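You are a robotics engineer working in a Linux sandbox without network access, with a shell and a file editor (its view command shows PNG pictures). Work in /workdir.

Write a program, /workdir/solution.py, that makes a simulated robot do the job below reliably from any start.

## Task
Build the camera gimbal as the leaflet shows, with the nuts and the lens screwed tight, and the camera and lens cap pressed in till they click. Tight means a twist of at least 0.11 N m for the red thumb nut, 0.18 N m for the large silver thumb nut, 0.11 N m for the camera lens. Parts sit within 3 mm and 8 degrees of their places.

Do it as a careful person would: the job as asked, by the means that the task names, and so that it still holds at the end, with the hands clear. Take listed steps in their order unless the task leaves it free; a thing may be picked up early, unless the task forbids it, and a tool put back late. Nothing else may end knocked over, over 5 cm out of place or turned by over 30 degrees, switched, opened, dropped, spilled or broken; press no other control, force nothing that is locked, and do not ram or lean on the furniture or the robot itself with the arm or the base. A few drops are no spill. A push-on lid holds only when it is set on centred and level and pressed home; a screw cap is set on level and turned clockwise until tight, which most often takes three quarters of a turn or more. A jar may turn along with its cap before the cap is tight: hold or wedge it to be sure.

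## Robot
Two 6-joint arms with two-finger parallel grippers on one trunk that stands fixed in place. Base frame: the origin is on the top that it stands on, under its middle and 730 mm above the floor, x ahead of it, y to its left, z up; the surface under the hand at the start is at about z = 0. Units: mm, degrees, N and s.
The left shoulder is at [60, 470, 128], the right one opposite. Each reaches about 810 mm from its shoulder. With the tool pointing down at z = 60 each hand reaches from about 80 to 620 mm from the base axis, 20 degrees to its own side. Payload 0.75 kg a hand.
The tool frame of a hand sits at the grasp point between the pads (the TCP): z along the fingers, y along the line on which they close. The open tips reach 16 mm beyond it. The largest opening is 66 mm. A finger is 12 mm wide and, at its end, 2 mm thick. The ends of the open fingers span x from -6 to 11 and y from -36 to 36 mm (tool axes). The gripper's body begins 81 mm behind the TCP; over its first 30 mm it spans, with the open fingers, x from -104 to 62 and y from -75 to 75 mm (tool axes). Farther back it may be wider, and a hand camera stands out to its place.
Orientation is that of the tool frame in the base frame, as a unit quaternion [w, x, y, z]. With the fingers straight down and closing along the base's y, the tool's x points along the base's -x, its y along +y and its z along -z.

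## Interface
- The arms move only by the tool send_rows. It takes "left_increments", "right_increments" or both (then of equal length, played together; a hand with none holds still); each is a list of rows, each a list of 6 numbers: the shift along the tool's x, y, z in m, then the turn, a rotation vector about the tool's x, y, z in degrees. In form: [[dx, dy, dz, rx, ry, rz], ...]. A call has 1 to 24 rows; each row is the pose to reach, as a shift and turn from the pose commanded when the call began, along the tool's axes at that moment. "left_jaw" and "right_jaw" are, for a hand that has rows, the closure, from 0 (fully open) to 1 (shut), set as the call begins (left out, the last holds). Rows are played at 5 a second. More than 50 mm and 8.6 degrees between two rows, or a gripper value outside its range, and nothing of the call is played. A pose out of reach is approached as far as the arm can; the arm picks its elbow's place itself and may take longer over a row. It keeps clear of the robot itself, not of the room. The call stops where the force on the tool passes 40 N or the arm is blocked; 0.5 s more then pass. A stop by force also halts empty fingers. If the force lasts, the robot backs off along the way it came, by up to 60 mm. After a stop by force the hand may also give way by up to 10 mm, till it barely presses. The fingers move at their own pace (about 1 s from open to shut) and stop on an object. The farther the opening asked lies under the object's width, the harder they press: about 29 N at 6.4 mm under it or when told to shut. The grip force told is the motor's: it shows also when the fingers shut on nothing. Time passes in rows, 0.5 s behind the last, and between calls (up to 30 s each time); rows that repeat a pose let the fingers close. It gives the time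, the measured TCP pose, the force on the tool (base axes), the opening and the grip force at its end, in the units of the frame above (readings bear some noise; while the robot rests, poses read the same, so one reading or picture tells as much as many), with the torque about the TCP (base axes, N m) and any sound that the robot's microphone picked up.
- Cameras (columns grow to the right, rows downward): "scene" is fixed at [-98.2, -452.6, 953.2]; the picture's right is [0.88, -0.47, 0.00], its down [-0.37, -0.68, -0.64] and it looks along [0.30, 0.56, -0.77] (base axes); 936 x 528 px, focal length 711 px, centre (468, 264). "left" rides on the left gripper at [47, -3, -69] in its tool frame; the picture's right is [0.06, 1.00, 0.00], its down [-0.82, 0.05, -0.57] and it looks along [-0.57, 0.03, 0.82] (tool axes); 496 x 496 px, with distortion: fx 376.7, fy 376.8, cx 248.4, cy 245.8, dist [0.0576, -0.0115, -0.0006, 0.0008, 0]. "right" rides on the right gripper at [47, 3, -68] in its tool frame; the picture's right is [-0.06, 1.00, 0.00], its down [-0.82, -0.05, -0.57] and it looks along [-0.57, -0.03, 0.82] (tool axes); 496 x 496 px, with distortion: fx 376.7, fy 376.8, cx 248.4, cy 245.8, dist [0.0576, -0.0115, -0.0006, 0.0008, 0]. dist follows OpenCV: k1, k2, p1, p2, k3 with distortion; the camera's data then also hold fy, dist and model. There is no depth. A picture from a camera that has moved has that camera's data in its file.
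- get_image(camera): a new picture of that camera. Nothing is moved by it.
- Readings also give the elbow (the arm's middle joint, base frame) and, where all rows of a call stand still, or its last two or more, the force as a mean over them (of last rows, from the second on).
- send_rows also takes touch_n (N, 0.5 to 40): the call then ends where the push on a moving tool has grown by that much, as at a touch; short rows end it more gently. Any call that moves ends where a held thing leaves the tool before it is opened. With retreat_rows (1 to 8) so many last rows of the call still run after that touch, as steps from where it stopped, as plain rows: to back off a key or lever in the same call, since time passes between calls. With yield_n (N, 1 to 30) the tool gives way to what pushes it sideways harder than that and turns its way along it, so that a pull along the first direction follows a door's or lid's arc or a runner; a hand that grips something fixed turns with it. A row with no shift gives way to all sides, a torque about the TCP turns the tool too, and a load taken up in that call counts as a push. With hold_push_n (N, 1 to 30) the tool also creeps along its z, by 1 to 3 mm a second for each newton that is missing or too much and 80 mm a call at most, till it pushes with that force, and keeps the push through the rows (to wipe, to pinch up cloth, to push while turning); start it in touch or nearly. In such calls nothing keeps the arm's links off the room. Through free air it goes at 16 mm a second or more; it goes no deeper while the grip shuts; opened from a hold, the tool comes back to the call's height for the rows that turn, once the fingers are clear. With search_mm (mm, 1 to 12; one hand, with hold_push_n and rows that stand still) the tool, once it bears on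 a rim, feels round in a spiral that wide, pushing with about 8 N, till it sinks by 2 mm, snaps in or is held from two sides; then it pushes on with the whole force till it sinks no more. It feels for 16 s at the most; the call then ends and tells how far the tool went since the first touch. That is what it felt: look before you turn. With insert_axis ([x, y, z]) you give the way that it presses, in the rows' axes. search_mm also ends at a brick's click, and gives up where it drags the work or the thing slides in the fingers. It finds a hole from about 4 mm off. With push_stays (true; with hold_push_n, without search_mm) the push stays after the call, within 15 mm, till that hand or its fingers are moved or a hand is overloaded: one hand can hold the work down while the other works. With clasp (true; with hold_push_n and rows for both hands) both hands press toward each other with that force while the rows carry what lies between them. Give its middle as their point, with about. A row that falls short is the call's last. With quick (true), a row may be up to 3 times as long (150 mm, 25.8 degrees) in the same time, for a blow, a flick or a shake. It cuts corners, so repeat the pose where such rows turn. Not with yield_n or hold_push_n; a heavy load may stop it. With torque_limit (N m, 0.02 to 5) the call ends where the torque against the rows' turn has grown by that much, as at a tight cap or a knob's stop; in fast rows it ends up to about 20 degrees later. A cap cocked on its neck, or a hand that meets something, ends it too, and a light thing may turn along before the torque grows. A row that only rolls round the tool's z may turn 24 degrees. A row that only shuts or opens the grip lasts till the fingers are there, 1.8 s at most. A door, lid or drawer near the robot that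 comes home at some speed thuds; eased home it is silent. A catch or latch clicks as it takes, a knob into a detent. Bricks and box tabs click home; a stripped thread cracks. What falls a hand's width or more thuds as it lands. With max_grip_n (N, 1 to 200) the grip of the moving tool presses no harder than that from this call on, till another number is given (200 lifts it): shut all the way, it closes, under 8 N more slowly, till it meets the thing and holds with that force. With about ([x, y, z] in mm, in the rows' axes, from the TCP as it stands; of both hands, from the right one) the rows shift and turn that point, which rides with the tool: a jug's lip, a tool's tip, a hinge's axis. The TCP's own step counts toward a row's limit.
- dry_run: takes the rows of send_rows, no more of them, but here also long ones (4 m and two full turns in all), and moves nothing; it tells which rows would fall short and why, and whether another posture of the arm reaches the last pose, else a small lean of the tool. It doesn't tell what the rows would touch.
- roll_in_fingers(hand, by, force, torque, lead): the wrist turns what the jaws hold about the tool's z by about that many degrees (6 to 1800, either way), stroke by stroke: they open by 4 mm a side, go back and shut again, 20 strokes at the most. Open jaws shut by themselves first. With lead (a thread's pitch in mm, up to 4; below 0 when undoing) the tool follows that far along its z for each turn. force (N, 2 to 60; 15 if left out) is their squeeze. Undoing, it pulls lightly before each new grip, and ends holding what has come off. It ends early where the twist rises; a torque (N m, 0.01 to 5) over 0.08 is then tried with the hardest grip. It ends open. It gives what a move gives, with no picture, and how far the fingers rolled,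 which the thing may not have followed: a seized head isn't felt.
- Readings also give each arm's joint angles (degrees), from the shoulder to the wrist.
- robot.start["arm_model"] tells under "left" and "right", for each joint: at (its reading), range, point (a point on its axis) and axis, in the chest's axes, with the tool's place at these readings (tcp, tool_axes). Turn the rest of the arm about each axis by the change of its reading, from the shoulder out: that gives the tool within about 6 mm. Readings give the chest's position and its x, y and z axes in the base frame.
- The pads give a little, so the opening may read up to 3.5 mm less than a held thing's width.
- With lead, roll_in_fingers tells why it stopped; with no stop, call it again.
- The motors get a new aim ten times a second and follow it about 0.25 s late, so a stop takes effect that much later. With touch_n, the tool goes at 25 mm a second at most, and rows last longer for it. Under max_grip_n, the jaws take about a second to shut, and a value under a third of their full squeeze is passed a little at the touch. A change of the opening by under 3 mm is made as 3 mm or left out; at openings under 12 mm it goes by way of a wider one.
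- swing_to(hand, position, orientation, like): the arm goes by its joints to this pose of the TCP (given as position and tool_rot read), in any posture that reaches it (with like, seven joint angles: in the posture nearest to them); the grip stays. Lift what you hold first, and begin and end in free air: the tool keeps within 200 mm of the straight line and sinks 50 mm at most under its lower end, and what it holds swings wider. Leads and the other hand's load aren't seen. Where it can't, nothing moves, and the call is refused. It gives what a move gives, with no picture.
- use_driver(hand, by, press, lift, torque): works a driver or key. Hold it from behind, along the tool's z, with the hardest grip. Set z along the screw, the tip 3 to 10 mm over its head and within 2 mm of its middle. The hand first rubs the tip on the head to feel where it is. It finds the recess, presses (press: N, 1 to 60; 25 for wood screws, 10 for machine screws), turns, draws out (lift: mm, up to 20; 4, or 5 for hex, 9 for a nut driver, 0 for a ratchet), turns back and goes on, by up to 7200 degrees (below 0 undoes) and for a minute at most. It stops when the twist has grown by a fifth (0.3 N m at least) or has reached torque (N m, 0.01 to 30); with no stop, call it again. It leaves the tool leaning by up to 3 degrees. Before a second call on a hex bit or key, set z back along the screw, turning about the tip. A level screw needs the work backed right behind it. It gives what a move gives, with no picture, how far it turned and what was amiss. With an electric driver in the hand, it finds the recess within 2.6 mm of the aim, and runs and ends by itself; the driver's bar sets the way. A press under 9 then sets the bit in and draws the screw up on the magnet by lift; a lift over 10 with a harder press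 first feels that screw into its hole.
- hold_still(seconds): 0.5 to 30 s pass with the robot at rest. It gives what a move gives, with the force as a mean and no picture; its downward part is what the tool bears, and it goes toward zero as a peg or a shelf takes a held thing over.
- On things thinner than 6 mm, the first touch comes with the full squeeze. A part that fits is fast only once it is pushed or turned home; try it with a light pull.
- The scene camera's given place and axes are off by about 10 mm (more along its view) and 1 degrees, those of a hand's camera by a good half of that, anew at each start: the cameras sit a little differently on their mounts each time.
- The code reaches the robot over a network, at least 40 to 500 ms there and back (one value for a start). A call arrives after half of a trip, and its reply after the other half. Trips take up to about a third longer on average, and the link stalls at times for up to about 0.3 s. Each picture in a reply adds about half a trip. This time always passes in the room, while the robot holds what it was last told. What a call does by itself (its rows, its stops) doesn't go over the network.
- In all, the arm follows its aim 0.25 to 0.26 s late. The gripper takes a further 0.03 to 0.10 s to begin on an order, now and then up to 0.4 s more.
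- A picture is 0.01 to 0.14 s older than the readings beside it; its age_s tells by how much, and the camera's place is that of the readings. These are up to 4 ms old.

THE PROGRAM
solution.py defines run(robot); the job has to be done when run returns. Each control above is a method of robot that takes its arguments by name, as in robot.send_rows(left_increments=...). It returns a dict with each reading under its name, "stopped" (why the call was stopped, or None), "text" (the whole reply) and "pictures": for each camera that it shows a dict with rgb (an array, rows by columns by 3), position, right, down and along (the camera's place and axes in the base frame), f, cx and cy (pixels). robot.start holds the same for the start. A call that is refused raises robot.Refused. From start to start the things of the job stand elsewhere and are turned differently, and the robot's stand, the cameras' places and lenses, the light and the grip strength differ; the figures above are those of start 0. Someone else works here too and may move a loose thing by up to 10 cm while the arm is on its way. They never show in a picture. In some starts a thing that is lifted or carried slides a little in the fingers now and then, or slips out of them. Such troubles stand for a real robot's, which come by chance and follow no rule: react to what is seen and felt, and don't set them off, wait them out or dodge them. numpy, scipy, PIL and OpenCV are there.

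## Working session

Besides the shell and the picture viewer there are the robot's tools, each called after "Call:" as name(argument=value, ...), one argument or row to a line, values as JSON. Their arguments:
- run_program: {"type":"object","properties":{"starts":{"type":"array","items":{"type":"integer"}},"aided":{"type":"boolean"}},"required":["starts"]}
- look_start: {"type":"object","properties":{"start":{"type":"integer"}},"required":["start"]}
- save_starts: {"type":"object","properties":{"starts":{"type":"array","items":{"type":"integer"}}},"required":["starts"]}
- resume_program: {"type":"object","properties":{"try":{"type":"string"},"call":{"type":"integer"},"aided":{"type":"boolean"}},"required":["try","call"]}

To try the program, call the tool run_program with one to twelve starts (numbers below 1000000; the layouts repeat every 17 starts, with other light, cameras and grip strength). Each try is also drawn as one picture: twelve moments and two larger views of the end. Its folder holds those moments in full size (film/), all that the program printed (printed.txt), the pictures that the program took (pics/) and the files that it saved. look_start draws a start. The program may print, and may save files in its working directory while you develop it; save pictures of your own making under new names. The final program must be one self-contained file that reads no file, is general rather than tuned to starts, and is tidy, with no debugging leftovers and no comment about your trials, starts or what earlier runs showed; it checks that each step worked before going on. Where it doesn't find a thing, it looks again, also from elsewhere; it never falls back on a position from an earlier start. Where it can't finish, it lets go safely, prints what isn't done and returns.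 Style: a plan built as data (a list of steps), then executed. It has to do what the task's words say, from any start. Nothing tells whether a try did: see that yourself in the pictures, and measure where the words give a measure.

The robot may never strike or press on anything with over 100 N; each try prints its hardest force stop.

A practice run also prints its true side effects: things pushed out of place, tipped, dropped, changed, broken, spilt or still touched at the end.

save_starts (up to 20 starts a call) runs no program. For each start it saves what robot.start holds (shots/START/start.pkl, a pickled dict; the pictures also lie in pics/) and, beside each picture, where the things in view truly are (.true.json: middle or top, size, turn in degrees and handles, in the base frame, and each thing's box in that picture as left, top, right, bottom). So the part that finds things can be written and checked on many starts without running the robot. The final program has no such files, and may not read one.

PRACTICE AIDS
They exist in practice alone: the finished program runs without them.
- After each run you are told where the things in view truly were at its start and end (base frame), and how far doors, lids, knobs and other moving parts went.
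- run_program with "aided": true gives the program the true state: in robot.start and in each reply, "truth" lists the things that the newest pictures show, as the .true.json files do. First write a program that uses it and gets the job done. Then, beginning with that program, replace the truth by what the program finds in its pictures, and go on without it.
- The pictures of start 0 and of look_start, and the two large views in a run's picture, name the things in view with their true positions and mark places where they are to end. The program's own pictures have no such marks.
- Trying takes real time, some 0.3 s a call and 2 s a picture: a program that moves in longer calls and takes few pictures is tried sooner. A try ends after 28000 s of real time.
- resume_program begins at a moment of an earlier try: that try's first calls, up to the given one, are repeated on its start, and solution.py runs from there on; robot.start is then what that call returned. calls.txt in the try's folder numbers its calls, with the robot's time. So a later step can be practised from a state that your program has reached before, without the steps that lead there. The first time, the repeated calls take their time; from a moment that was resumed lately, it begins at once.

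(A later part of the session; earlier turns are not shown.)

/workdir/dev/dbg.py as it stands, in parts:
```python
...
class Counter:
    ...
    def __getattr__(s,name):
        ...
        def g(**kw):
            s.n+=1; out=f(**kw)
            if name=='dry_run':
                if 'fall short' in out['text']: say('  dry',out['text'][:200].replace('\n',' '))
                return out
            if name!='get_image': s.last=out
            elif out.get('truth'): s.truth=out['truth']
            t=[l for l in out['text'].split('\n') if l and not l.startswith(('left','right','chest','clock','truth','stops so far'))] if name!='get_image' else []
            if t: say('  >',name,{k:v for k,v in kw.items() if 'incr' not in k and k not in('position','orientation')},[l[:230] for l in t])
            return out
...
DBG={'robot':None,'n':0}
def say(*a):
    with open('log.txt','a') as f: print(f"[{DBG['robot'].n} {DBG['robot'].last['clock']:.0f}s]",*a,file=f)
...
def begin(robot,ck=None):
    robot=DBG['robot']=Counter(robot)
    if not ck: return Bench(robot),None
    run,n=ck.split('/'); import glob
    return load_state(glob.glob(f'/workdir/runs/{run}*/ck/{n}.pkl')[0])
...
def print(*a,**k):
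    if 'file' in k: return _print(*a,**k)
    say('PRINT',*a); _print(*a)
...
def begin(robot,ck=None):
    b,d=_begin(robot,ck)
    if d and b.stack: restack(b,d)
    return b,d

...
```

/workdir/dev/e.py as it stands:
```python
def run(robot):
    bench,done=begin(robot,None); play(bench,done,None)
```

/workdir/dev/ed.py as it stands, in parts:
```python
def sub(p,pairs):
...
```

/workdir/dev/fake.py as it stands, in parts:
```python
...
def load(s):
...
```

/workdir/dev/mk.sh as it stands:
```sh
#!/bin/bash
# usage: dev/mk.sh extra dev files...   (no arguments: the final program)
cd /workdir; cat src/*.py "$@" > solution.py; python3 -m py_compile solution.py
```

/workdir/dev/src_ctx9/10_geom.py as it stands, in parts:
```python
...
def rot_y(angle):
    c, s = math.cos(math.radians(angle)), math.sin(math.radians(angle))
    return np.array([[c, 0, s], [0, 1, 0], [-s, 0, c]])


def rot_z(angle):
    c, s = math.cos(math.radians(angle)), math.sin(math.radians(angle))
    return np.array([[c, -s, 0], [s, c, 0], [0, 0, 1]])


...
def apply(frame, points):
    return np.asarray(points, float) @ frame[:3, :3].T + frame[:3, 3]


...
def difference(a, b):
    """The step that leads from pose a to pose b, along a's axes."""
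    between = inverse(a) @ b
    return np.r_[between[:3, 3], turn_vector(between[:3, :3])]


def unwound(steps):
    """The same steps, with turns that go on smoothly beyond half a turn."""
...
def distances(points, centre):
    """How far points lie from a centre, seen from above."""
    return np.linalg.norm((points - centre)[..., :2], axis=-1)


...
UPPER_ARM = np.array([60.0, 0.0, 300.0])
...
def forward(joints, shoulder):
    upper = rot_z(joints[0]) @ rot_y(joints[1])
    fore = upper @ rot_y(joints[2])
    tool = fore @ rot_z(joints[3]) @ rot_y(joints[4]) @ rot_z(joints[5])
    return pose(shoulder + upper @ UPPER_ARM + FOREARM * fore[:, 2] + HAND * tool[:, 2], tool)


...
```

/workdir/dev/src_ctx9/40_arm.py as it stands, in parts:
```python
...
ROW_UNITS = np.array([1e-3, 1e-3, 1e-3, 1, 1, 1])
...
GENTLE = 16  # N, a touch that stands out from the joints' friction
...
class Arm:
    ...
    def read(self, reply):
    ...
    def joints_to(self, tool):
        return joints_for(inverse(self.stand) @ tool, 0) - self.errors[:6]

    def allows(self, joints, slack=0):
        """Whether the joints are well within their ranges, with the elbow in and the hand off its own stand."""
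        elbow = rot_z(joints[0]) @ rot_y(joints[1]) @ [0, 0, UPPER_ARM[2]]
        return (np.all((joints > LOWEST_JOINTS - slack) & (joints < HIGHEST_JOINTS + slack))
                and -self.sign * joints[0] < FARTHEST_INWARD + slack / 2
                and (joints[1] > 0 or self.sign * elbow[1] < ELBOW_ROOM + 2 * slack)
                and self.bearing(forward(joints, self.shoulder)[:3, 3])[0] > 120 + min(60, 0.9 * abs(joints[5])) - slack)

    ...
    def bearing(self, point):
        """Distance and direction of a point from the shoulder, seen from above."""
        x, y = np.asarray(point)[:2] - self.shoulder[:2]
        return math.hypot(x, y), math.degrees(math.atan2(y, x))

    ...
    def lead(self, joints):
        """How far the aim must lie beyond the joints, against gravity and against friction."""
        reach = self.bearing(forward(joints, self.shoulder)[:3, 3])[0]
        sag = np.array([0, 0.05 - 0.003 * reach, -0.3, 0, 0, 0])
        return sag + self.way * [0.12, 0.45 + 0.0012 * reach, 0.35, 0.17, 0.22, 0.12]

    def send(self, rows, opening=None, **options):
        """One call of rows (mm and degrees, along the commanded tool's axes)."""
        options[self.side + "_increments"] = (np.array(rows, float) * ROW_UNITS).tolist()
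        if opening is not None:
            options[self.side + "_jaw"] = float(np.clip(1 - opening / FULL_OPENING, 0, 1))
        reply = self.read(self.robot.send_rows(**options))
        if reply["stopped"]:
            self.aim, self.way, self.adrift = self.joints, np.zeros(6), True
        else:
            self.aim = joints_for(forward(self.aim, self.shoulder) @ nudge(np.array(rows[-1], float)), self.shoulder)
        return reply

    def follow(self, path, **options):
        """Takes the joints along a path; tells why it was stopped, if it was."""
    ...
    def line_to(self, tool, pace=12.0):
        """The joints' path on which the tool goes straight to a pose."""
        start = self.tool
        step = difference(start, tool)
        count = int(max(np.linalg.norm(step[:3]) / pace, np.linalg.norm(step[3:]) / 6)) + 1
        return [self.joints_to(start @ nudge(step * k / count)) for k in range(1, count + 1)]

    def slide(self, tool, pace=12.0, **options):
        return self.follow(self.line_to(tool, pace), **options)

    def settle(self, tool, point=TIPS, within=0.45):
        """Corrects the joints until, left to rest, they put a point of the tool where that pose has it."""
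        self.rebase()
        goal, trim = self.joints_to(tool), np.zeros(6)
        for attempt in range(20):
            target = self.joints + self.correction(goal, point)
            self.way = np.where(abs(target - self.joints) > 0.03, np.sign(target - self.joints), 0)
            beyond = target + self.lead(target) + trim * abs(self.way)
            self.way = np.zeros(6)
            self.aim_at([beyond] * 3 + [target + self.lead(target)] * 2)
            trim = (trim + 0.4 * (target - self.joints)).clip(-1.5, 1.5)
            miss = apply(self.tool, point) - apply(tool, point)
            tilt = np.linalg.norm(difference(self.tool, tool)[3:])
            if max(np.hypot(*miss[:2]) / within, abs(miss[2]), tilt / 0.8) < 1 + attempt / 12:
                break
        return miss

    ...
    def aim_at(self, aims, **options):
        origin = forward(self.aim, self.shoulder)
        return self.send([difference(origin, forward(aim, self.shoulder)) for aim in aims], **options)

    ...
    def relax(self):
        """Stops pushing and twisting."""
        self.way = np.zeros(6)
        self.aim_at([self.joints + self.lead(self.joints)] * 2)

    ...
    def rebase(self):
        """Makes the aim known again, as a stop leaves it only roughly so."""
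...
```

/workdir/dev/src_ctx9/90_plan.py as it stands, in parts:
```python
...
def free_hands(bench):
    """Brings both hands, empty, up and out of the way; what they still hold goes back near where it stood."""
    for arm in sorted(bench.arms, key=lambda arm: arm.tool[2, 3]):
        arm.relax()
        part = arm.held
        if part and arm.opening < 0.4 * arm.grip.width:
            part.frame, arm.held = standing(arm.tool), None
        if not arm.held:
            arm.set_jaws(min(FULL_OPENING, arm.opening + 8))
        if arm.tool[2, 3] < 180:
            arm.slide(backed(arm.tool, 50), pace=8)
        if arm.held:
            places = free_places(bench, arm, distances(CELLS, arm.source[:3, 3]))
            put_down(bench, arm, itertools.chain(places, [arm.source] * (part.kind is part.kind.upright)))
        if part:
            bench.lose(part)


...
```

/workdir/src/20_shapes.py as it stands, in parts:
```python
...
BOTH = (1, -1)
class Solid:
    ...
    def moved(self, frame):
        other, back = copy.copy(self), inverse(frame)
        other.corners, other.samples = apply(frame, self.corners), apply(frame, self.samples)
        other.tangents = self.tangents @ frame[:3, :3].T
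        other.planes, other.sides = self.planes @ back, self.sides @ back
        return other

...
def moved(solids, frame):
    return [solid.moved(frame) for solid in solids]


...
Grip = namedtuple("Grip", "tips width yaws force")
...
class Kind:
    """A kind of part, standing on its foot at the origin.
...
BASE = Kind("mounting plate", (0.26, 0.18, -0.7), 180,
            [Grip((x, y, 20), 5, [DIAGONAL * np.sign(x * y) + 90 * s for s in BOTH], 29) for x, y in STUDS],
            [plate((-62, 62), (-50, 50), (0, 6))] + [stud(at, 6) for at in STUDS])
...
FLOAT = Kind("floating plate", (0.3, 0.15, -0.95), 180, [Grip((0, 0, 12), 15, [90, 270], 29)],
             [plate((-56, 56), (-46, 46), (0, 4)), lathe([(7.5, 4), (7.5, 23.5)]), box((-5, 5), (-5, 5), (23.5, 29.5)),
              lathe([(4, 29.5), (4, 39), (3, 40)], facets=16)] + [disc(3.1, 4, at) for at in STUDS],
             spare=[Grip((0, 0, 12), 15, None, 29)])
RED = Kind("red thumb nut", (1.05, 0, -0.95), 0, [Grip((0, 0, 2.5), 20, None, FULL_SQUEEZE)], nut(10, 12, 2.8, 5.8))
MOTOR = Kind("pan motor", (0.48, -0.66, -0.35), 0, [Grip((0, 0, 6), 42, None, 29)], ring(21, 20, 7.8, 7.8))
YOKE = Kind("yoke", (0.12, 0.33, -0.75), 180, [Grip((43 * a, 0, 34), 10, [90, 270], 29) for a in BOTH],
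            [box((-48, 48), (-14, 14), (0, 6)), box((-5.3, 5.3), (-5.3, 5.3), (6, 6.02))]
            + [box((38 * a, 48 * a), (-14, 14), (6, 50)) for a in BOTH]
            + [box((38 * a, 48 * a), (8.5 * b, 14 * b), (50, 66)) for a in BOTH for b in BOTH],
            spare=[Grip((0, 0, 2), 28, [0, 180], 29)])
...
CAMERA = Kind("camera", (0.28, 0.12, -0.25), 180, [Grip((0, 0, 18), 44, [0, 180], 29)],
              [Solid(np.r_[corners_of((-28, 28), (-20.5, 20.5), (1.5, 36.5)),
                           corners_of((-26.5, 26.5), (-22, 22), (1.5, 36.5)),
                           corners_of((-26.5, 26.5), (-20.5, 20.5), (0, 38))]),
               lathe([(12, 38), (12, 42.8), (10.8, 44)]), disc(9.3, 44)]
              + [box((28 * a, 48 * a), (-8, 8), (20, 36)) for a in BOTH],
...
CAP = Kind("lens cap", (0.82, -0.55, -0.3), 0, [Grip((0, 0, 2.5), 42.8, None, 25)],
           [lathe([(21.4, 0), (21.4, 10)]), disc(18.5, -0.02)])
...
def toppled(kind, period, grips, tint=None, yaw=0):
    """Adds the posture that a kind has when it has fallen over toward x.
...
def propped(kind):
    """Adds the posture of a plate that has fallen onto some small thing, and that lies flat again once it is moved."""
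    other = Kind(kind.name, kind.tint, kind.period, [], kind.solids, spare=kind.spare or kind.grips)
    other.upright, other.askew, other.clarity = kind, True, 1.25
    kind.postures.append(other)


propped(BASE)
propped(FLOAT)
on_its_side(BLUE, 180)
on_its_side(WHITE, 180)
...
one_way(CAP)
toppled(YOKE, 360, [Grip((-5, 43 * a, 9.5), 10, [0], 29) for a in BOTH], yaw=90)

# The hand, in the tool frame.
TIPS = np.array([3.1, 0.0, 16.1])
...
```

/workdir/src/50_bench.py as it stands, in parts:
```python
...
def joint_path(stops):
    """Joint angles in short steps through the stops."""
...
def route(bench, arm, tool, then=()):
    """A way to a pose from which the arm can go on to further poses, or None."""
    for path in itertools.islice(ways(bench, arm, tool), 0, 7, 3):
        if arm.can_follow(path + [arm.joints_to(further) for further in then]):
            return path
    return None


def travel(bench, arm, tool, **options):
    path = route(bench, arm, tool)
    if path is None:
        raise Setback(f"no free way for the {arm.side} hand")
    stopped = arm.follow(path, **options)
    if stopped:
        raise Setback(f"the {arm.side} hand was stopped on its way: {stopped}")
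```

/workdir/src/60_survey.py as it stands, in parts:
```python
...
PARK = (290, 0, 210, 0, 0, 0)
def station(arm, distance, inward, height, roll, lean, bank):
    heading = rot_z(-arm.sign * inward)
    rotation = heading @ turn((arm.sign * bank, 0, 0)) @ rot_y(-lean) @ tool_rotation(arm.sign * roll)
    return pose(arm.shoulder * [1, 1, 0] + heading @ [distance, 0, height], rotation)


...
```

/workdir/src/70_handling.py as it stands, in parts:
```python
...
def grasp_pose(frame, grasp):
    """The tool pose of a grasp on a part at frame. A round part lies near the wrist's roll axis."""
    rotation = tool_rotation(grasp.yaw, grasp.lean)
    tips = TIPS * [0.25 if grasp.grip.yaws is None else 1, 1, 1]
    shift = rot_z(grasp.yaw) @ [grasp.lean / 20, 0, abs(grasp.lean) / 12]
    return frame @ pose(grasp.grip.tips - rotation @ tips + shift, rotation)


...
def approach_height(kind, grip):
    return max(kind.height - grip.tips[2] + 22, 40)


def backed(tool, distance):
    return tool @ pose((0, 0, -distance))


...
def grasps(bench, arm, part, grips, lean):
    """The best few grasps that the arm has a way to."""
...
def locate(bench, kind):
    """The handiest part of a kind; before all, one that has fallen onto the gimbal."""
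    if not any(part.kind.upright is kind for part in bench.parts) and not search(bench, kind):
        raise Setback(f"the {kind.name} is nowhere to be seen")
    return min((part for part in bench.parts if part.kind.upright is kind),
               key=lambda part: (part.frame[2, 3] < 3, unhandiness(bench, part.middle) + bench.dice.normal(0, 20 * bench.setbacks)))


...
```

```bash
cd /workdir && cat dev/go.sh; cat > dev/e26.py <<'E'
def run(robot):
    bench,done=begin(robot,'048_start43/818'); DBG['bench']=bench; arm=bench.builder
    say(robot.start['arm_model']['left'] if 'arm_model' in robot.start else list(robot.start))
    part=locate(bench,RED); grasp=next(grasps(bench,arm,part,RED.grips,0)); rise=approach_height(RED,grasp.grip)
    travel(bench,arm,backed(grasp_pose(part.frame,grasp),rise),opening=38)
    tool=grasp_pose(part.frame,grasp); R=DBG['robot']
    origin=forward(arm.aim,arm.shoulder)
    path=arm.line_to(backed(tool,1),7)
    rows=np.array([difference(origin,forward(j+arm.lead(j),arm.shoulder)) for j in path])*ROW_UNITS
    say('DRY',R.dry_run(left_increments=rows.tolist())['text'])
    arm.slide(backed(tool,1),pace=7,touch_n=GENTLE); say('TEXT',R.last['text'],list(R.last)); say(arm.aim,arm.joints)
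    arm.adrift=True; arm.rebase(); say('TEXT',R.last['text']); say(arm.aim,arm.joints)
    arm.slide(backed(tool,1),pace=7); say('TEXT',R.last['text']); say(arm.aim,arm.joints)
    arm.adrift=True; arm.rebase()
    say(arm.settle(tool,within=0.8)); say('TEXT',R.last['text']); say(arm.aim,arm.joints)
    arm.slide(backed(tool,50))
E
dev/mk.sh dev/dbg.py dev/e26.py; python3 -c "
import pickle
s=pickle.load(open('shots/0/start.pkl','rb'))
for j in s['arm_model']['left']['joints']: print(j)
" 2>&1 | head
```

```text
#!/bin/bash
# usage: dev/go.sh CK|- LAST|-   : dev build that plays from a checkpoint to a step
cd /workdir
ck=None; [ "$1" != "-" ] && ck="'$1'"
last=None; [ -n "$2" ] && [ "$2" != "-" ] && last="'$2'"
cat > dev/e.py <<F
def run(robot):
    bench,done=begin(robot,$ck); play(bench,done,$last)
F
dev/mk.sh dev/dbg.py dev/e.py
Traceback (most recent call last):
  File "<string>", line 4, in <module>
    for j in s['arm_model']['left']['joints']: print(j)
             ~~~~~~~~~~~~~~~~~~~~~~^^^^^^^^^^
KeyError: 'joints'
```

Call:
resume_program(
  try="048_start43",
  call=818,
  aided=true,
)

```text
start 43: the program ran to its end; ended at 1536 s after 29 calls; force stops 0; side effects: none; picture: runs/049_start43/film.png
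truly, at the start (base frame, mm): gimbal mounting plate middle [360.0, 180.0, 24.0], turned -90.0 degrees; tall blue damper middle [269.0, 201.0, 8.0], turned 144.0 degrees; short white damper middle [362.0, 72.0, 6.0], turned 68.0 degrees; tall blue damper middle [407.0, 288.0, 8.0], turned 145.0 degrees; short white damper middle [246.0, 162.0, 6.0], turned -78.0 degrees; tall blue damper middle [176.0, 534.0, 8.0], turned 41.0 degrees; short white damper middle [241.0, 329.0, 6.0], turned 92.0 degrees; tall blue damper middle [185.0, 258.0, 8.0], turned 167.0 degrees; short white damper middle [388.0, 355.0, 6.0], turned -12.0 degrees; floating plate middle [433.0, 540.0, 20.0], turned 51.0 degrees; pan motor middle [275.0, -2.0, 10.0], turned 8.0 degrees; gimbal yoke middle [202.0, 70.0, 33.0], turned -17.0 degrees; red thumb nut middle [288.0, 279.0, 6.0], turned 96.0 degrees; red thumb nut middle [246.0, 279.0, 6.0], turned 119.0 degrees; red thumb nut middle [434.0, 86.0, 6.0], turned -174.0 degrees; red thumb nut middle [193.0, 447.0, 6.0], turned -83.0 degrees
truly, at the end (base frame, mm): gimbal mounting plate middle [345.0, 355.0, 24.0], turned -89.0 degrees; short white damper middle [381.0, 310.0, 32.0], turned 68.0 degrees; short white damper middle [309.0, 401.0, 32.0], turned -68.0 degrees; tall blue damper middle [382.0, 310.0, 14.0], turned -42.0 degrees; short white damper middle [310.0, 309.0, 32.0], turned 74.0 degrees; tall blue damper middle [310.0, 309.0, 14.0], turned 167.0 degrees; short white damper middle [381.0, 401.0, 32.0], turned 56.0 degrees; floating plate middle [345.0, 354.0, 42.0], turned 90.0 degrees; pan motor middle [275.0, -2.0, 10.0], turned 8.0 degrees; gimbal yoke middle [202.0, 70.0, 33.0], turned -17.0 degrees; red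 thumb nut middle [309.0, 401.0, 44.0], turned 55.0 degrees; red thumb nut middle [381.0, 401.0, 44.0], turned 122.0 degrees; red thumb nut middle [310.0, 309.0, 44.0], turned -174.0 degrees; red thumb nut middle [193.0, 447.0, 6.0], turned -83.0 degrees; large silver thumb nut middle [234.0, -201.0, 7.0], turned 23.0 degrees; survey camera middle [389.0, -5.0, 22.0], turned 85.0 degrees
```

```bash
cd /workdir && grep -v "^left_\|^right_\|^chest" runs/049_start43/log.txt | cut -c1-900; python3 -c "
import pickle
s=pickle.load(open('shots/0/start.pkl','rb'))
print(s['arm_model']['left'])
"
```

```text
[818 1502s] {'at': [27.77, -14.46, 0.0, 89.92, -0.05, 105.12, 27.64], 'range': [[-175.0, 175.0], [-104.0, 70.0], [0.0, 0.0], [2.0, 178.0], [-175.0, 175.0], [-105.0, 126.0], [-175.0, 175.0]], 'point': [[60.0, 470.0, -48.0], [60.0, 470.0, 0.0], [60.0, 470.0, 0.0], [44.7, 478.0, 305.4], [216.1, 387.8, 355.6], [301.7, 342.7, 380.7], [300.8, 343.3, 276.0]], 'axis': [[0.0, 0.0, -1.0], [0.4659, 0.8849, 0.0], [0.0, 0.0, 0.0], [0.4659, 0.8849, 0.0], [-0.8565, 0.451, -0.251], [0.4657, 0.885, 0.0009], [0.0085, -0.0055, 0.9999]], 'slides': [False, False, False, False, False, False, False], 'tcp': [300.1, 343.8, 181.0], 'tool_axes': [[-1.0, 0.0011, 0.0077], [0.0011, 1.0, 0.0055], [-0.0077, 0.0055, -1.0]]}
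[822 1509s]   dry left hand would fall short: row 5, 6 (row 5: the arm would meet the robot's body; short by 8.0 mm and 0.0 degrees; no clear posture reaches the last pose from here; it does with the tool turned by [-9
[822 1509s] DRY left hand would fall short: row 5, 6 (row 5: the arm would meet the robot's body; short by 8.0 mm and 0.0 degrees; no clear posture reaches the last pose from here; it does with the tool turned by [-9.0, 12.0, -1.0] degrees about the base axes)
[823 1512s] TEXT clock: 1511.5
left hand out of reach, approached as far as the arm can: row 4 (row 4: the arm would meet the robot's body; short by 5.0 mm and 0.0 degrees)
left joints allow a turn about the tool's z of: [0.0, 0.0]
[823 1512s] [ -7.49 -27.13 159.89  -3.32  47.77   0.79] [ -7.15 -31.33 157.6   -3.56  53.81   1.38]
[824 1512s] TEXT clock: 1512.5
[824 1512s] [ -7.03 -31.07 157.65  -3.56  53.59   1.5 ] [ -7.13 -31.36 157.72  -3.57  53.73   1.4 ]
[825 1514s] TEXT clock: 1513.5
left hand out of reach, approached as far as the arm can: row 1 (row 1: the arm would meet the robot's body; short by 5.0 mm and 0.0 degrees)
left joints allow a turn about the tool's z of: [0.0, 0.0]
[825 1514s] [ -7.73 -27.13 159.89  -3.15  47.77   0.55] [ -7.11 -31.09 157.75  -3.58  53.42   1.45]
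[846 1535s]   settle 20 [ 0.01  0.83 16.74]
[846 1535s] [ 0.01  0.83 16.74]
[846 1535s] TEXT clock: 1534.6
left hand out of reach, approached as far as the arm can: row 1 (row 1: the arm would meet the robot's body; short by 17.0 mm and 2.0 degrees)
left joints allow a turn about the tool's z of: [0.0, 0.0]
[846 1535s] [ -7.23 -27.5  159.66  -3.61  47.64   0.67] [ -6.88 -31.03 158.1   -3.61  53.25   1.71]
{'at': [-3.62, -19.84, 0.0, 108.4, -0.12, 91.91, -3.65], 'range': [[-175.0, 175.0], [-104.0, 70.0], [0.0, 0.0], [2.0, 178.0], [-175.0, 175.0], [-105.0, 126.0], [-175.0, 175.0]], 'point': [[60.0, 470.0, -48.0], [60.0, 470.0, 0.0], [60.0, 470.0, 0.0], [14.3, 467.1, 302.4], [213.8, 479.7, 307.4], [313.6, 486.1, 310.0], [312.7, 486.2, 205.2]], 'axis': [[0.0, 0.0, -1.0], [-0.0632, 0.998, 0.0], [0.0, 0.0, 0.0], [-0.0632, 0.998, 0.0], [-0.9977, -0.0632, -0.025], [-0.0632, 0.998, 0.0022], [0.0085, -0.0016, 1.0]], 'slides': [False, False, False, False, False, False, False], 'tcp': [312.0, 486.4, 110.2], 'tool_axes': [[-1.0, -0.0004, 0.0077], [-0.0004, 1.0, 0.0016], [-0.0077, 0.0016, -1.0]]}
```

```bash
cd /workdir && cat > dev/e26.py <<'E'
def run(robot):
    bench,done=begin(robot,'048_start43/818'); DBG['bench']=bench; arm=bench.builder; R=DBG['robot'].r
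    part=locate(bench,RED); grasp=next(grasps(bench,arm,part,RED.grips,0)); rise=approach_height(RED,grasp.grip)
    tool=grasp_pose(part.frame,grasp)
    def dry(path):
        origin=forward(arm.aim,arm.shoulder)
        rows=np.array(list(unwound([difference(origin,forward(j+arm.lead(j),arm.shoulder)) for j in path])))*ROW_UNITS
        return R.dry_run(left_increments=rows.tolist())['text']
    path=route(bench,arm,backed(tool,rise),[tool]); say(len(path),arm.way,path[-1],arm.joints_to(tool))
    say('A',dry((path+[arm.joints_to(tool)])[-24:]))
    say('B',dry([path[-1],arm.joints_to(tool)]))
    say('C',dry([arm.joints_to(tool)]))
    say('D',dry([arm.joints_to(backed(tool,h)) for h in (40,30,20,10,0)]))
    arm.follow(joint_path([arm.joints,arm.joints_to(station(arm,*PARK))])); arm.way=np.array([0,1,1,0,-1,0])
    for lean in (0,-15,-25,-42,15):
      for roll in (0,30,60,90,120,150):
        out=[]
        for r in range(120,230,8):
            t=station(arm,r,10,16,roll,lean,0); up=station(arm,260,10,150,roll,lean,0)
            ok=arm.allows(arm.joints_to(t))
            txt=dry([arm.joints_to(station(arm,260,10,150,roll/2,lean,0)),arm.joints_to(up)]+[arm.joints_to(backed(t,h)) for h in (60,40,30,20,12,6,0,-3)])
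            out.append(('X' if ok else 'x') if 'fall short' in txt else ('.' if ok else 'o'))
        say(lean,roll,''.join(out))
E
dev/mk.sh dev/dbg.py dev/e26.py
```

```text
(no output)
```

Call:
resume_program(
  try="048_start43",
  call=818,
  aided=true,
)

```text
start 43: the program ran to its end; ended at 1640 s after 427 calls; force stops 0; side effects: none; picture: runs/050_start43/film.png
truly, at the start (base frame, mm): gimbal mounting plate middle [360.0, 180.0, 24.0], turned -90.0 degrees; tall blue damper middle [269.0, 201.0, 8.0], turned 144.0 degrees; short white damper middle [362.0, 72.0, 6.0], turned 68.0 degrees; tall blue damper middle [407.0, 288.0, 8.0], turned 145.0 degrees; short white damper middle [246.0, 162.0, 6.0], turned -78.0 degrees; tall blue damper middle [176.0, 534.0, 8.0], turned 41.0 degrees; short white damper middle [241.0, 329.0, 6.0], turned 92.0 degrees; tall blue damper middle [185.0, 258.0, 8.0], turned 167.0 degrees; short white damper middle [388.0, 355.0, 6.0], turned -12.0 degrees; floating plate middle [433.0, 540.0, 20.0], turned 51.0 degrees; pan motor middle [275.0, -2.0, 10.0], turned 8.0 degrees; gimbal yoke middle [202.0, 70.0, 33.0], turned -17.0 degrees; red thumb nut middle [288.0, 279.0, 6.0], turned 96.0 degrees; red thumb nut middle [246.0, 279.0, 6.0], turned 119.0 degrees; red thumb nut middle [434.0, 86.0, 6.0], turned -174.0 degrees; red thumb nut middle [193.0, 447.0, 6.0], turned -83.0 degrees
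truly, at the end (base frame, mm): gimbal mounting plate middle [345.0, 355.0, 24.0], turned -89.0 degrees; short white damper middle [381.0, 310.0, 32.0], turned 68.0 degrees; short white damper middle [309.0, 401.0, 32.0], turned -68.0 degrees; tall blue damper middle [382.0, 310.0, 14.0], turned -42.0 degrees; short white damper middle [310.0, 309.0, 32.0], turned 74.0 degrees; tall blue damper middle [310.0, 309.0, 14.0], turned 167.0 degrees; short white damper middle [381.0, 401.0, 32.0], turned 56.0 degrees; floating plate middle [345.0, 354.0, 42.0], turned 90.0 degrees; pan motor middle [275.0, -2.0, 10.0], turned 8.0 degrees; gimbal yoke middle [202.0, 70.0, 33.0], turned -17.0 degrees; red thumb nut middle [309.0, 401.0, 44.0], turned 55.0 degrees; red thumb nut middle [381.0, 401.0, 44.0], turned 122.0 degrees; red thumb nut middle [310.0, 309.0, 44.0], turned -174.0 degrees; red thumb nut middle [193.0, 447.0, 6.0], turned -83.0 degrees; large silver thumb nut middle [234.0, -201.0, 7.0], turned 23.0 degrees; survey camera middle [389.0, -5.0, 22.0], turned 85.0 degrees
```

```bash
cd /workdir && cut -c1-400 runs/050_start43/log.txt
```

```text
[820 1502s] 23 [ 0. -1. -1.  0.  1.  0.] [ -7.58 -35.04 154.99  -3.3   60.51   0.66] [ -7.61 -27.14 159.95  -3.32  47.64   0.67]
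[820 1502s] A every row is in reach
[820 1502s] B left hand would fall short: row 2 (row 2: the arm would meet the robot's body; short by 8.0 mm and 0.0 degrees; another posture of the arm reaches the last pose)
[820 1502s] C every row is in reach
[820 1502s] D left hand would fall short: row 5 (row 5: the arm would meet the robot's body; short by 9.0 mm and 0.0 degrees; another posture of the arm reaches the last pose)
[821 1510s] 0 0 xxx...........
[821 1510s] 0 30 xxxxX.........
[821 1510s] 0 60 xxxxxxo.......
[821 1510s] 0 90 xxxxxooo......
[821 1510s] 0 120 xxxxxxoo......
[821 1510s] 0 150 xxxxxooo......
[821 1510s] -15 0 x.............
[821 1510s] -15 30 xxxo..........
[821 1510s] -15 60 xxxxooo.......
[821 1510s] -15 90 xxxooooo......
[821 1510s] -15 120 xxxxoooo......
[821 1510s] -15 150 xxxooooo......
[821 1510s] -25 0 x.............
[821 1510s] -25 30 xxoo..........
[821 1510s] -25 60 xxxoooo.......
[821 1510s] -25 90 xxxooooo......
[821 1510s] -25 120 xxxooooo......
[821 1510s] -25 150 xxoooooo......
[821 1510s] -42 0 o.............
[821 1510s] -42 30 xooo..........
[821 1510s] -42 60 xxooooo.......
[821 1510s] -42 90 xxoooooo......
[821 1510s] -42 120 xxoooooo......
[821 1510s] -42 150 xooooooo......
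[821 1510s] 15 0 xxxxxxxxxx....
[821 1510s] 15 30 xxxxxxxxxo....
[821 1510s] 15 60 xxxxxxxxxxX...
[821 1510s] 15 90 xxxxxxxxxxXX..
[821 1510s] 15 120 xxxxxxxxxxX...
[821 1510s] 15 150 xxxxxxxxxxXXXX
```

```bash
cd /workdir && cat > dev/ctx.sh <<'E'
#!/bin/bash
# usage: dev/ctx.sh RUN_startN pattern before after
grep -v "  dry \|settle [1-5] \|CHECKPOINT\|check_way_up" runs/$1/log.txt | grep -B${3:-4} -A${4:-3} "PRINT.*$2" | cut -c1-${W:-200} | sed 's/  */ /g; s/stopped in row/row/; s/; the commanded.*//'
E
chmod +x dev/ctx.sh; dev/ctx.sh 048_start41 "could not" 3 4; echo; dev/ctx.sh 048_start50 "could not" 3 4; echo; W=260 dev/ctx.sh 048_start50 "the camera" 4 5;  echo; W=260 dev/ctx.sh 048_start49 "the camera" 3 5; echo;  W=260 dev/ctx.sh 048_start45 "the camera" 4 6
```

```text
[153 257s] site [366. 366. 0.] base [321.91 -51.9 23.5 ]
[162 270s] fit spot q 0.70 n 260 at [410.56 228.97 -0. ] moved [ 0.64 -0.11 -0. ] [-0. -0. 0.1]
[166 278s] > send_rows {} ['row 4 (left hand): the held thing left the tool
[166 278s] PRINT set out the mounting plate: the floating plate could not be lifted
[177 294s] found floating plate [410. 229. 20.] yaw 93 true [([415.0, 230.0, 20.0], -87.0, 0, [0.0, 40.0])]
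[177 294s] search done floating plate True 5
[177 294s] site [366. 366. 0.] base [321.91 -51.9 23.5 ]
[186 312s] fit spot q 0.72 n 262 at [409.71 229.36 -0. ] moved [-0.31 0.16 -0. ] [-0. -0. 0.1]

[175 283s] put down
[184 295s] fit spot q 0.66 n 258 at [460.51 235.14 -0. ] moved [ 0.09 -0.02 0. ] [-0. -0. -0.3]
[190 306s] > send_rows {} ['row 4 (left hand): the held thing left the tool
[190 306s] PRINT set out the mounting plate: the floating plate could not be lifted
[200 317s] found floating plate [460. 235. 20.] yaw 88 true [([457.0, 234.0, 20.0], -92.0, 0, [0.0, 40.0])]
[200 317s] search done floating plate True 4
[200 317s] site [384. 366. 0.] base [340.78 42.6 23.5 ]
[209 341s] fit spot q 0.84 n 102 at [297.6 366.51 0. ] moved [0.87 0.13 0. ] [0. 0. 0.]

[1511 2553s] fit spot q 0.71 n 265 at [455.99 106.92 -0. ] moved [ 0.05 -0.47 -0. ] [-0. -0. -0.1]
[1515 2561s] picked camera by left lean 0 at [456. 107.] tcp [452.87 107.18 58.57] tilt 1.0 q6 61 w 43.5 Fz -3.6 Mz -0.01 part [452.9 109.36 24.85]
[1519 2568s] HOLD camera q 0.68 [-0.3 0.1 6.9 0. 0.8 0.2] w 43.5 est [364.3 424.9 152.3] true []
[1519 2568s] fit check_hold q 0.20 n 263 at [364.57 425.06 130.25] moved [ 0.26 0.2 -0. ] [-0. -0. -0.3]
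[1519 2568s] PRINT put on the camera: the camera has shifted in the fingers
[1527 2585s] feel_down True 1 tcp [441.73 99.83 40.15] tilt 0.1 q6 97 w 43.5 Fz 8.11 Mz 0.02 part [443.16 100.91 6.42]
[1530 2589s] fit spot q 0.71 n 264 at [442.89 100.83 -0. ] moved [-0.27 -0.07 -0. ] [-0. 0. -0.2]
[1530 2589s] put down
[1536 2596s] found camera [443. 101. 22.] yaw 39 true []
[1536 2596s] search done camera True 4
[1540 2601s] fit spot q 0.72 n 263 at [443.23 100.86 -0. ] moved [-0.05 -0.29 -0. ] [-0. 0. 0.]
[1547 2614s] picked camera by left lean 0 at [443. 101.] tcp [439.91 99.4 60.11] tilt 0.7 q6 97 w 43.5 Fz -5.1 Mz -0.02 part [441.96 101.61 25.01]
[1549 2617s] > send_rows {} ['row 5 (left hand): the held thing left the tool
[1549 2617s] PRINT put on the camera: the left hand was stopped on its way: row 5 (left hand): the held thing left the tool
[1559 2629s] found camera [441. 102. 22.] yaw 40 true []
[1559 2629s] search done camera True 4
[1563 2633s] fit spot q 0.77 n 262 at [441.38 101.86 -0. ] moved [ 0.1 0.08 -0. ] [ 0. 0. -0.]
[1569 2645s] picked camera by left lean 0 at [441. 102.] tcp [442.34 105.39 58.24] tilt 0.8 q6 -82 w 43.5 Fz -4.3 Mz -0.01 part [439.55 103.66 24.63]
[1573 2653s] HOLD camera q 0.70 [ 0. 0.1 0.6 -0. -0.1 -0.1] w 43.5 est [398.8 322.1 153. ] true []

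[1576 2579s] fit spot q 0.77 n 232 at [345.32 -22.08 -0. ] moved [ 0.64 -0.39 -0. ] [-0. 0. 0.1]
[1581 2590s] picked camera by left lean 0 at [345. -22.] tcp [342.94 -23.29 57.57] tilt 0.7 q6 63 w 43.5 Fz -3.7 Mz 0.01 part [344.15 -20.51 23.75]
[1583 2593s] > send_rows {} ['row 7 (left hand): the held thing left the tool
[1583 2593s] PRINT put on the camera: the left hand was stopped on its way: row 7 (left hand): the held thing left the tool
[1593 2603s] found camera [347. -2. 22.] yaw 68 true []
[1593 2603s] search done camera True 4
[1597 2606s] fit spot q 0.72 n 236 at [346.25 -2.29 -0. ] moved [-0.55 -0.64 -0. ] [-0. 0. -0.1]
[1602 2616s] picked camera by left lean 0 at [346. -2.] tcp [344.92 -3.07 60.62] tilt 0.8 q6 56 w 43.5 Fz -5.2 Mz 0.0 part [345.55 -0.73 26.76]
[1606 2624s] HOLD camera q 0.69 [-0.1 0. 0.6 0.3 -0.3 0.1] w 43.5 est [265.3 288.6 154.2] true []

[1454 2381s] fit spot q 0.77 n 231 at [348.25 -33.28 -0. ] moved [ 0.01 -0.86 -0. ] [-0. 0. -0.1]
[1459 2391s] picked camera by left lean 0 at [348. -33.] tcp [347.6 -34.69 54.1 ] tilt 0.9 q6 30 w 43.4 Fz -3.4 Mz -0.04 part [347.38 -31.65 23.01]
[1462 2397s] HOLD camera q 0.68 [-0.3 0.1 3.3 -0. -0.2 -0.1] w 43.4 est [392.8 479.1 153.5] true []
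[1462 2397s] fit check_hold q 0.20 n 234 at [392.92 478.93 131.52] moved [ 0.14 -0.14 -0. ] [ 0. 0. -0.7]
[1462 2397s] PRINT put on the camera: the camera has shifted in the fingers
[1469 2408s] feel_down True 1 tcp [312.39 -7.7 33.96] tilt 0.4 q6 19 w 43.4 Fz 8.48 Mz 0.0 part [311.89 -4.96 2.85]
[1472 2412s] fit spot q 0.74 n 231 at [311.89 -4.93 -0. ] moved [ 0. 0.03 -0. ] [-0. 0. 0.]
[1472 2412s] put down
[1478 2416s] found camera [312. -5. 22.] yaw 100 true []
[1478 2416s] search done camera True 4
[1482 2419s] fit spot q 0.75 n 229 at [311.9 -4.75 -0. ] moved [ 0.09 0.41 -0. ] [-0. 0. -0.3]
```

```bash
cd /workdir && dev/ctx.sh 048_start45 "won't" 75 3 | grep -v "fit spot\|wiggle" | cut -c1-170
```

```text
[628 1015s] fit find_axis q 0.71 n 84 at [363.93 507.73 -0. ] moved [-0.09 0.18 -0. ] [-0. -0. -0.]
[634 1027s] spin tcp [363.29 507.95 58.6 ] tilt 0.1 q6 156 w 18.7 Fz 11.1 Mz 0.04
[637 1032s] fit find_axis q 0.73 n 84 at [362.77 507.85 -0. ] moved [-0.19 0.2 -0. ] [-0. -0. -0.]
[642 1043s] spin tcp [362.39 507.55 57.5 ] tilt 0.2 q6 155 w 18.7 Fz 15.8 Mz 0.09
[645 1048s] fit find_axis q 0.78 n 84 at [362.46 507.97 -0. ] moved [-0.12 0.22 -0. ] [-0. -0. -0.]
[649 1062s] spin tcp [362.37 507.85 57.07] tilt 0.2 q6 155 w 18.5 Fz 12.6 Mz 0.07
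[652 1068s] fit find_axis q 0.75 n 84 at [362.41 508.03 -0. ] moved [-0.06 0.19 -0. ] [-0. -0. -0.]
[656 1081s] > send_rows {'torque_limit': 0.1} ['row 23 (left hand): the torque grew by the amount asked
[656 1081s] spin tcp [362.26 507.96 56.67] tilt 0.3 q6 143 w 18.7 Fz 4.1 Mz -0.08
[659 1087s] fit find_axis q 0.76 n 83 at [362.46 507.91 -0. ] moved [-0.01 0.24 -0. ] [-0. -0. 0.]
[673 1103s] wrench 0.210 [0.11, 0.13, 0.07, 0.12, 0.2, 0.16, 0.22, 0.21] tcp [362.56 507.99 55.96] tilt 0.2 q6 -121 w 18.2 Fz 13.2 Mz 0.21
[677 1108s] fit confirm q 0.84 n 84 at [362.21 508.08 37.45] moved [-0.3 0.26 -0.55] [ 0. -0. -0.]
[677 1108s] colour confirm red thumb nut 0.88 [ 1.24 -0.03 -1.54]
[677 1108s] STEP put on the red thumb nut 3
[682 1117s] colour spot red thumb nut 0.80 [ 1.18 -0.06 -1.68]
[686 1124s] picked red thumb nut by left lean 0 at [222. 420.] tcp [222.47 419.75 49.7 ] tilt 0.1 q6 1 w 18.5 Fz -3.5 Mz -0.06 part [221.92 419.9 30.32]
[689 1127s] HOLD red thumb nut q 0.59 [-1.4 0.1 4.7 0.2 -0.6 -0. ] w 18.5 est [342.6 394. 90.2] true [([338.0, 400.0, 88.0], -33.0, 0, [82.0, 94.0])]
[689 1127s] fit check_hold q 0.39 n 64 at [341.81 393.94 84.22] moved [-0.77 -0.07 -0. ] [-0. -0. -0.]
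[689 1127s] fit find_axis q 0.62 n 91 at [343.16 392.95 -0. ] moved [-0.15 0.22 -0. ] [0. 0. 0.]
[692 1133s] dip 4.5 went 0.3 tcp [344.95 393.2 68.58] tilt 0.2 q6 5 w 18.5 Fz 10.4 Mz 0.01 part [343.62 393.39 49.2 ]
[693 1134s] dip 2.2 went -0.1 tcp [345.04 393.1 68.68] tilt 0.2 q6 5 w 18.5 Fz 7.9 Mz 0.02 part [343.72 393.29 49.3 ]
[695 1141s] dip 2.2 went 1.4 tcp [345.88 392.73 64.06] tilt 0.5 q6 5 w 18.5 Fz 6.3 Mz 0.0 part [344.41 392.97 44.69]
[697 1148s] dip 2.2 went 0.0 tcp [345.98 392.7 64.06] tilt 0.7 q6 5 w 18.5 Fz 8.1 Mz 0.03 part [344.43 392.95 44.69]
[701 1150s] HOLD red thumb nut q 0.59 [-2.2 0.3 4.6 0.3 -1.3 -0. ] w 18.5 est [342.7 393.3 91.5] true [([339.0, 399.0, 89.0], -34.0, 1, [83.0, 96.0])]
[701 1150s] fit check_hold q 0.48 n 64 at [342.32 393.38 85.52] moved [-0.37 0.14 -0. ] [-0. 0. -0.]
[701 1150s] fit find_axis q 0.64 n 91 at [343.48 392.91 0. ] moved [0.02 0.01 0. ] [-0. -0. -0.]
[704 1156s] dip 4.5 went 0.4 tcp [345.64 392.65 68.48] tilt 0.4 q6 3 w 18.5 Fz 10.8 Mz 0.0 part [344.05 392.93 49.09]
[705 1158s] dip 2.2 went -0.0 tcp [345.77 392.63 68.5 ] tilt 0.2 q6 3 w 18.5 Fz 7.8 Mz 0.02 part [344.13 392.88 49.11]
[707 1165s] dip 2.2 went 0.0 tcp [346.45 392.74 68.48] tilt 0.3 q6 3 w 18.5 Fz 7.8 Mz -0.01 part [344.82 393.03 49.09]
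[711 1167s] HOLD red thumb nut q 0.59 [-2.7 0.3 4.8 0.3 -1.3 -0. ] w 18.5 est [341.8 391.8 91.5] true [([339.0, 398.0, 90.0], -32.0, 1, [84.0, 96.0])]
[711 1167s] fit check_hold q 0.45 n 64 at [341.73 391.85 85.46] moved [-0.06 0.08 -0. ] [-0. 0. 0.]
[711 1167s] fit find_axis q 0.63 n 90 at [343.14 392.94 0. ] moved [0.04 0.09 0. ] [-0. -0. 0.]
[714 1173s] dip 4.3 went 4.2 tcp [343.4 392.79 64.42] tilt 0.8 q6 3 w 18.5 Fz -0.3 Mz -0.03 part [341.43 393.27 45.06]
[715 1174s] dip 2.2 went 0.2 tcp [343.42 392.68 64.25] tilt 0.8 q6 3 w 18.5 Fz 6.9 Mz 0.0 part [341.42 393.12 44.89]
[717 1182s] dip 2.2 went -0.0 tcp [343.62 392.66 64.25] tilt 0.9 q6 3 w 18.5 Fz 8.8 Mz 0.02 part [341.58 393.12 44.89]
[719 1188s] dip 2.2 went -0.1 tcp [343.82 392.46 64.25] tilt 0.9 q6 2 w 18.5 Fz 5.5 Mz 0.01 part [341.77 392.91 44.89]
[723 1191s] HOLD red thumb nut q 0.59 [-2.6 0.3 4.5 0.3 -1.4 -0. ] w 18.5 est [342.2 392.8 90.3] true [([339.0, 398.0, 88.0], -32.0, 1, [82.0, 95.0])]
[723 1191s] fit check_hold q 0.46 n 64 at [342.4 392.73 84.28] moved [ 0.16 -0.08 -0. ] [-0. 0. 0.]
[723 1191s] fit find_axis q 0.63 n 91 at [342.62 392.6 0. ] moved [-0.01 0. 0. ] [-0. -0. 0.]
[726 1197s] dip 4.7 went 0.8 tcp [345.42 392. 68.28] tilt 0.2 q6 3 w 18.5 Fz 11.1 Mz 0.02 part [343.8 392.3 48.9]
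[727 1198s] dip 2.2 went -0.1 tcp [345.52 392. 68.38] tilt 0.2 q6 3 w 18.5 Fz 6.0 Mz 0.01 part [343.9 392.3 49. ]
[729 1205s] dip 2.2 went 0.0 tcp [346.16 392.09 68.4 ] tilt 0.1 q6 3 w 18.5 Fz 8.3 Mz 0.0 part [344.5 392.35 49.02]
[733 1207s] HOLD red thumb nut q 0.57 [-2.4 0.3 4.5 0.4 -1.2 -0. ] w 18.5 est [341.9 391.9 91.1] true [([338.0, 398.0, 89.0], -33.0, 1, [83.0, 95.0])]
[733 1207s] fit check_hold q 0.43 n 64 at [341.98 391.86 85.05] moved [ 0.04 -0.04 -0. ] [-0. -0. 0.]
[733 1207s] fit find_axis q 0.63 n 91 at [342.65 392.64 0. ] moved [0.01 0.01 0. ] [-0. -0. 0.]
[737 1215s] dip 4.9 went 0.9 tcp [345.16 393.48 68.38] tilt 0.2 q6 3 w 18.5 Fz 10.7 Mz 0.04 part [343.54 393.74 49. ]
[738 1216s] dip 2.2 went -0.1 tcp [345.36 393.48 68.48] tilt 0.2 q6 3 w 18.5 Fz 4.5 Mz -0.03 part [343.74 393.74 49.1 ]
[740 1223s] dip 2.2 went -0.0 tcp [345.66 393.48 68.68] tilt 0.2 q6 3 w 18.5 Fz 4.5 Mz -0.01 part [344.04 393.74 49.3 ]
[744 1225s] HOLD red thumb nut q 0.56 [-2.4 0.3 4.5 0.6 -1.3 -0. ] w 18.5 est [341.6 393.1 91. ] true [([338.0, 399.0, 89.0], -33.0, 1, [83.0, 95.0])]
[744 1225s] fit check_hold q 0.45 n 64 at [341.42 393.21 85.02] moved [-0.21 0.11 -0. ] [-0. 0. 0.]
[744 1225s] fit find_axis q 0.63 n 91 at [342.84 392.54 0. ] moved [-0.02 -0.04 0. ] [-0. -0. -0.]
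[750 1236s] dip 4.8 went 0.9 tcp [344.42 391.27 68.31] tilt 0.2 q6 3 w 18.5 Fz 12.0 Mz 0.02 part [342.59 391.6 48.93]
[751 1238s] dip 2.2 went -0.1 tcp [344.49 391.28 68.39] tilt 0.2 q6 3 w 18.5 Fz 5.3 Mz -0.01 part [342.66 391.64 49.01]
[753 1244s] dip 2.2 went -0.1 tcp [345.53 391.36 68.61] tilt 0.3 q6 3 w 18.5 Fz 5.9 Mz 0.05 part [343.66 391.69 49.23]
[754 1246s] PRINT put on the red thumb nut 3: the red thumb nut 3 won't go on
[761 1255s] feel_down True 1 tcp [230.55 414.12 23.96] tilt 0.5 q6 -21 w 18.5 Fz 9.26 Mz -0.01 part [228.77 413.94 4.57]
[764 1258s] colour spot red thumb nut 0.86 [ 1.19 -0.07 -1.7 ]
```

```bash
cd /workdir && cat > /tmp/p2.py <<'E'
import sys; sys.path.insert(0,'dev')
from ed import sub
sub('src/20_shapes.py',[
('''    """Adds the posture of a plate that has fallen onto some small thing, and that lies flat again once it is moved."""
    other = Kind(kind.name, kind.tint, kind.period, [], kind.solids, spare=kind.spare or kind.grips)
''','''    """Adds the posture of a part that has fallen onto some small thing, and that stands again once it is moved."""
    other = Kind(kind.name, kind.tint, kind.period, [], kind.solids, spare=kind.grips + kind.spare)
'''),
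('''propped(BASE)
propped(FLOAT)
''','''for broad in (BASE, FLOAT, MOTOR, YOKE, CAMERA, CAP):
    propped(broad)
'''),
('''for a in BOTH], yaw=90)
''','''for a in BOTH], yaw=90)
toppled(CAMERA, 360, [Grip((-12, 0, 31), 56, [0], 29)], yaw=90)
''')])
sub('src/40_arm.py',[
('''        elbow = rot_z(joints[0]) @ rot_y(joints[1]) @ [0, 0, UPPER_ARM[2]]
''','''        elbow = rot_z(joints[0]) @ rot_y(joints[1]) @ [0, 0, UPPER_ARM[2]]
        tips, housing = distances(apply(forward(joints, 0), [(0, 0, 0), (0, 0, -150)]), 0)
'''),
("self.bearing(forward(joints, self.shoulder)[:3, 3])[0] > 120 + min(60, 0.9 * abs(joints[5])) - slack)",
 "min(tips + 18, housing) > 150 + min(32, 0.6 * abs(joints[5])) - slack)"),
('''        reply = self.read(self.robot.send_rows(**options))
''','''        reply = self.read(self.robot.send_rows(**options))
        if "out of reach" in reply["text"]:
            reply["stopped"] = "out of reach"
'''),
('''            self.aim_at([beyond] * 3 + [target + self.lead(target)] * 2)
''','''            stopped = self.aim_at([beyond] * 3 + [target + self.lead(target)] * 2)["stopped"]
'''),
("            if max(np.hypot(*miss[:2]) / within,","            if stopped or max(np.hypot(*miss[:2]) / within,")])
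sub('src/90_plan.py',[('''        arm.relax()
        part = arm.held
''','''        arm.relax()
        arm.adrift, part = True, arm.held
''')])
sub('dev/dbg.py',[("if l and not l.startswith(","if 'out of reach' in l or l and not l.startswith(")])
E
python3 /tmp/p2.py; cat dev/fake.py | head -60
```

```text
# kinematic stand-in for the robot: tests the planner alone
import glob,os,sys,io,time,pickle
src=''.join(open(f).read() for f in sorted(glob.glob('/workdir/src/*.py')))
exec(src)
np.set_printoptions(suppress=True,precision=1,linewidth=220); cv2.setNumThreads(1)
KINDS={k.name+('/%d'%i if i else ''):p for k in KIT for i,p in enumerate(k.postures)}
class R: Refused=ZeroDivisionError
class Un(pickle.Unpickler):
    def persistent_load(s,k): return R if k=='robot' else BASE.grips if k=='grips' else globals()[k[6:]] if k.startswith('class ') else KINDS[k]
    def find_class(s,m,n): return globals()[n] if n in('Bench','Arm','Part','Kind','Solid','Grip') else super().find_class(m,n)
def load(s):
    fs=[]
    for pat in ([f'043_start{s}',f'042_start{s}'] if s else ['033_start0']):
        fs=fs or [f for f in glob.glob(f'/workdir/runs/{pat}/ck/*.pkl')]
    f=min(fs,key=lambda p:int(os.path.basename(p)[:-4]))
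    n,b,e=Un(open(f,'rb')).load()
    for k,v in dict(strays=[],setbacks=0,dice=np.random.default_rng(1),stack={},last_seen={}).items(): b.__dict__.setdefault(k,v)
    for a in b.arms: a.held=a.grip=None; a.set_errors(a.errors*(np.arange(17)>8)*(np.arange(17)<15))
    return b
EV=[]
def follow(s,path,opening=None,**o):
    for q in path:
        if not s.allows(q,6): EV.append('LIMIT %s %s'%(s.side,q)); break
    s.joints=s.aim=path[-1]
    if opening is not None: s.opening=opening
Arm.follow=follow
def settle(s,tool,*a,**k): s.joints=s.aim=s.joints_to(tool)
Arm.settle=settle; Arm.can_follow=lambda s,p:True; Arm.look=lambda s:None; Arm.relax=lambda s:None
def feel_down(s,f):
    if s.held and foot_height(s)<8 and foot_height(s)<5: s.joints=s.joints_to(raised(s.tool,-min(3,foot_height(s))))
    return True
Arm.feel_down=feel_down
def set_jaws(s,o,f=0): s.opening=o
Arm.set_jaws=set_jaws
def bear_down(s,f): s.clicked=True; return dict(stopped=None)
Arm.bear_down=bear_down
def squeeze(arm,grip): arm.opening=grip.width-1; return True
def spot(*a,**k): pass
check_hold=confirm=spot
def find_axis(bench,view,at,*a): return standing(bench.gimbal.frame@pose((*at,0)))
def feel_in(arm,tool,entry,rest): arm.slide(tool); arm.slide(raised(tool,max(-4,rest-entry))); return True
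def screw_tight(bench,fitting,seat,pitch,torque):
    arm, kind, grip = bench.builder, fitting.kind, fitting.kind.grips[0]
    axis=inspect(bench, fitting.at, bench.gimbal.kind.height + 30, None)
    start,last=free_sweep(bench,fitting,pose(axis[:3, 3] + [0, 0, seat + grip.tips[2] + TIPS[2]], tool_rotation(0)),grip.width+7)
    travel(bench, arm, raised(start, kind.height + 15), opening=grip.width+7); arm.slide(start); arm.slide(raised(start,50))
    bench.enter(fitting.name, Part(kind, pose((*fitting.at, seat))))
_pu=pick_up
def pick_up(bench,arm,part,grasp):
    EV.append('%s%s%s'%(part.kind.name[:3],arm.side[0].upper(),grasp.lean or '')); _pu(bench,arm,part,grasp)
_print=print
def print(*a): EV.append(' '.join(map(str,a)))
if __name__=='__main__':
    for s in map(int,sys.argv[1:]):
        b=load(s); EV.clear(); t=time.process_time(); TRIES=3; ok=True
        for step in make_plan()[1:]+[Step('away',withdraw,[])]:
            if not attempt(b,step,(Setback,)): ok=False; break
        _print(s,'OK' if ok else 'FAIL','%.0fs'%(time.process_time()-t),b.gimbal.frame[:2,3],len([e for e in EV if len(e)<9]),' '.join(e for e in EV if e[-1]!='L' ),flush=True)
```

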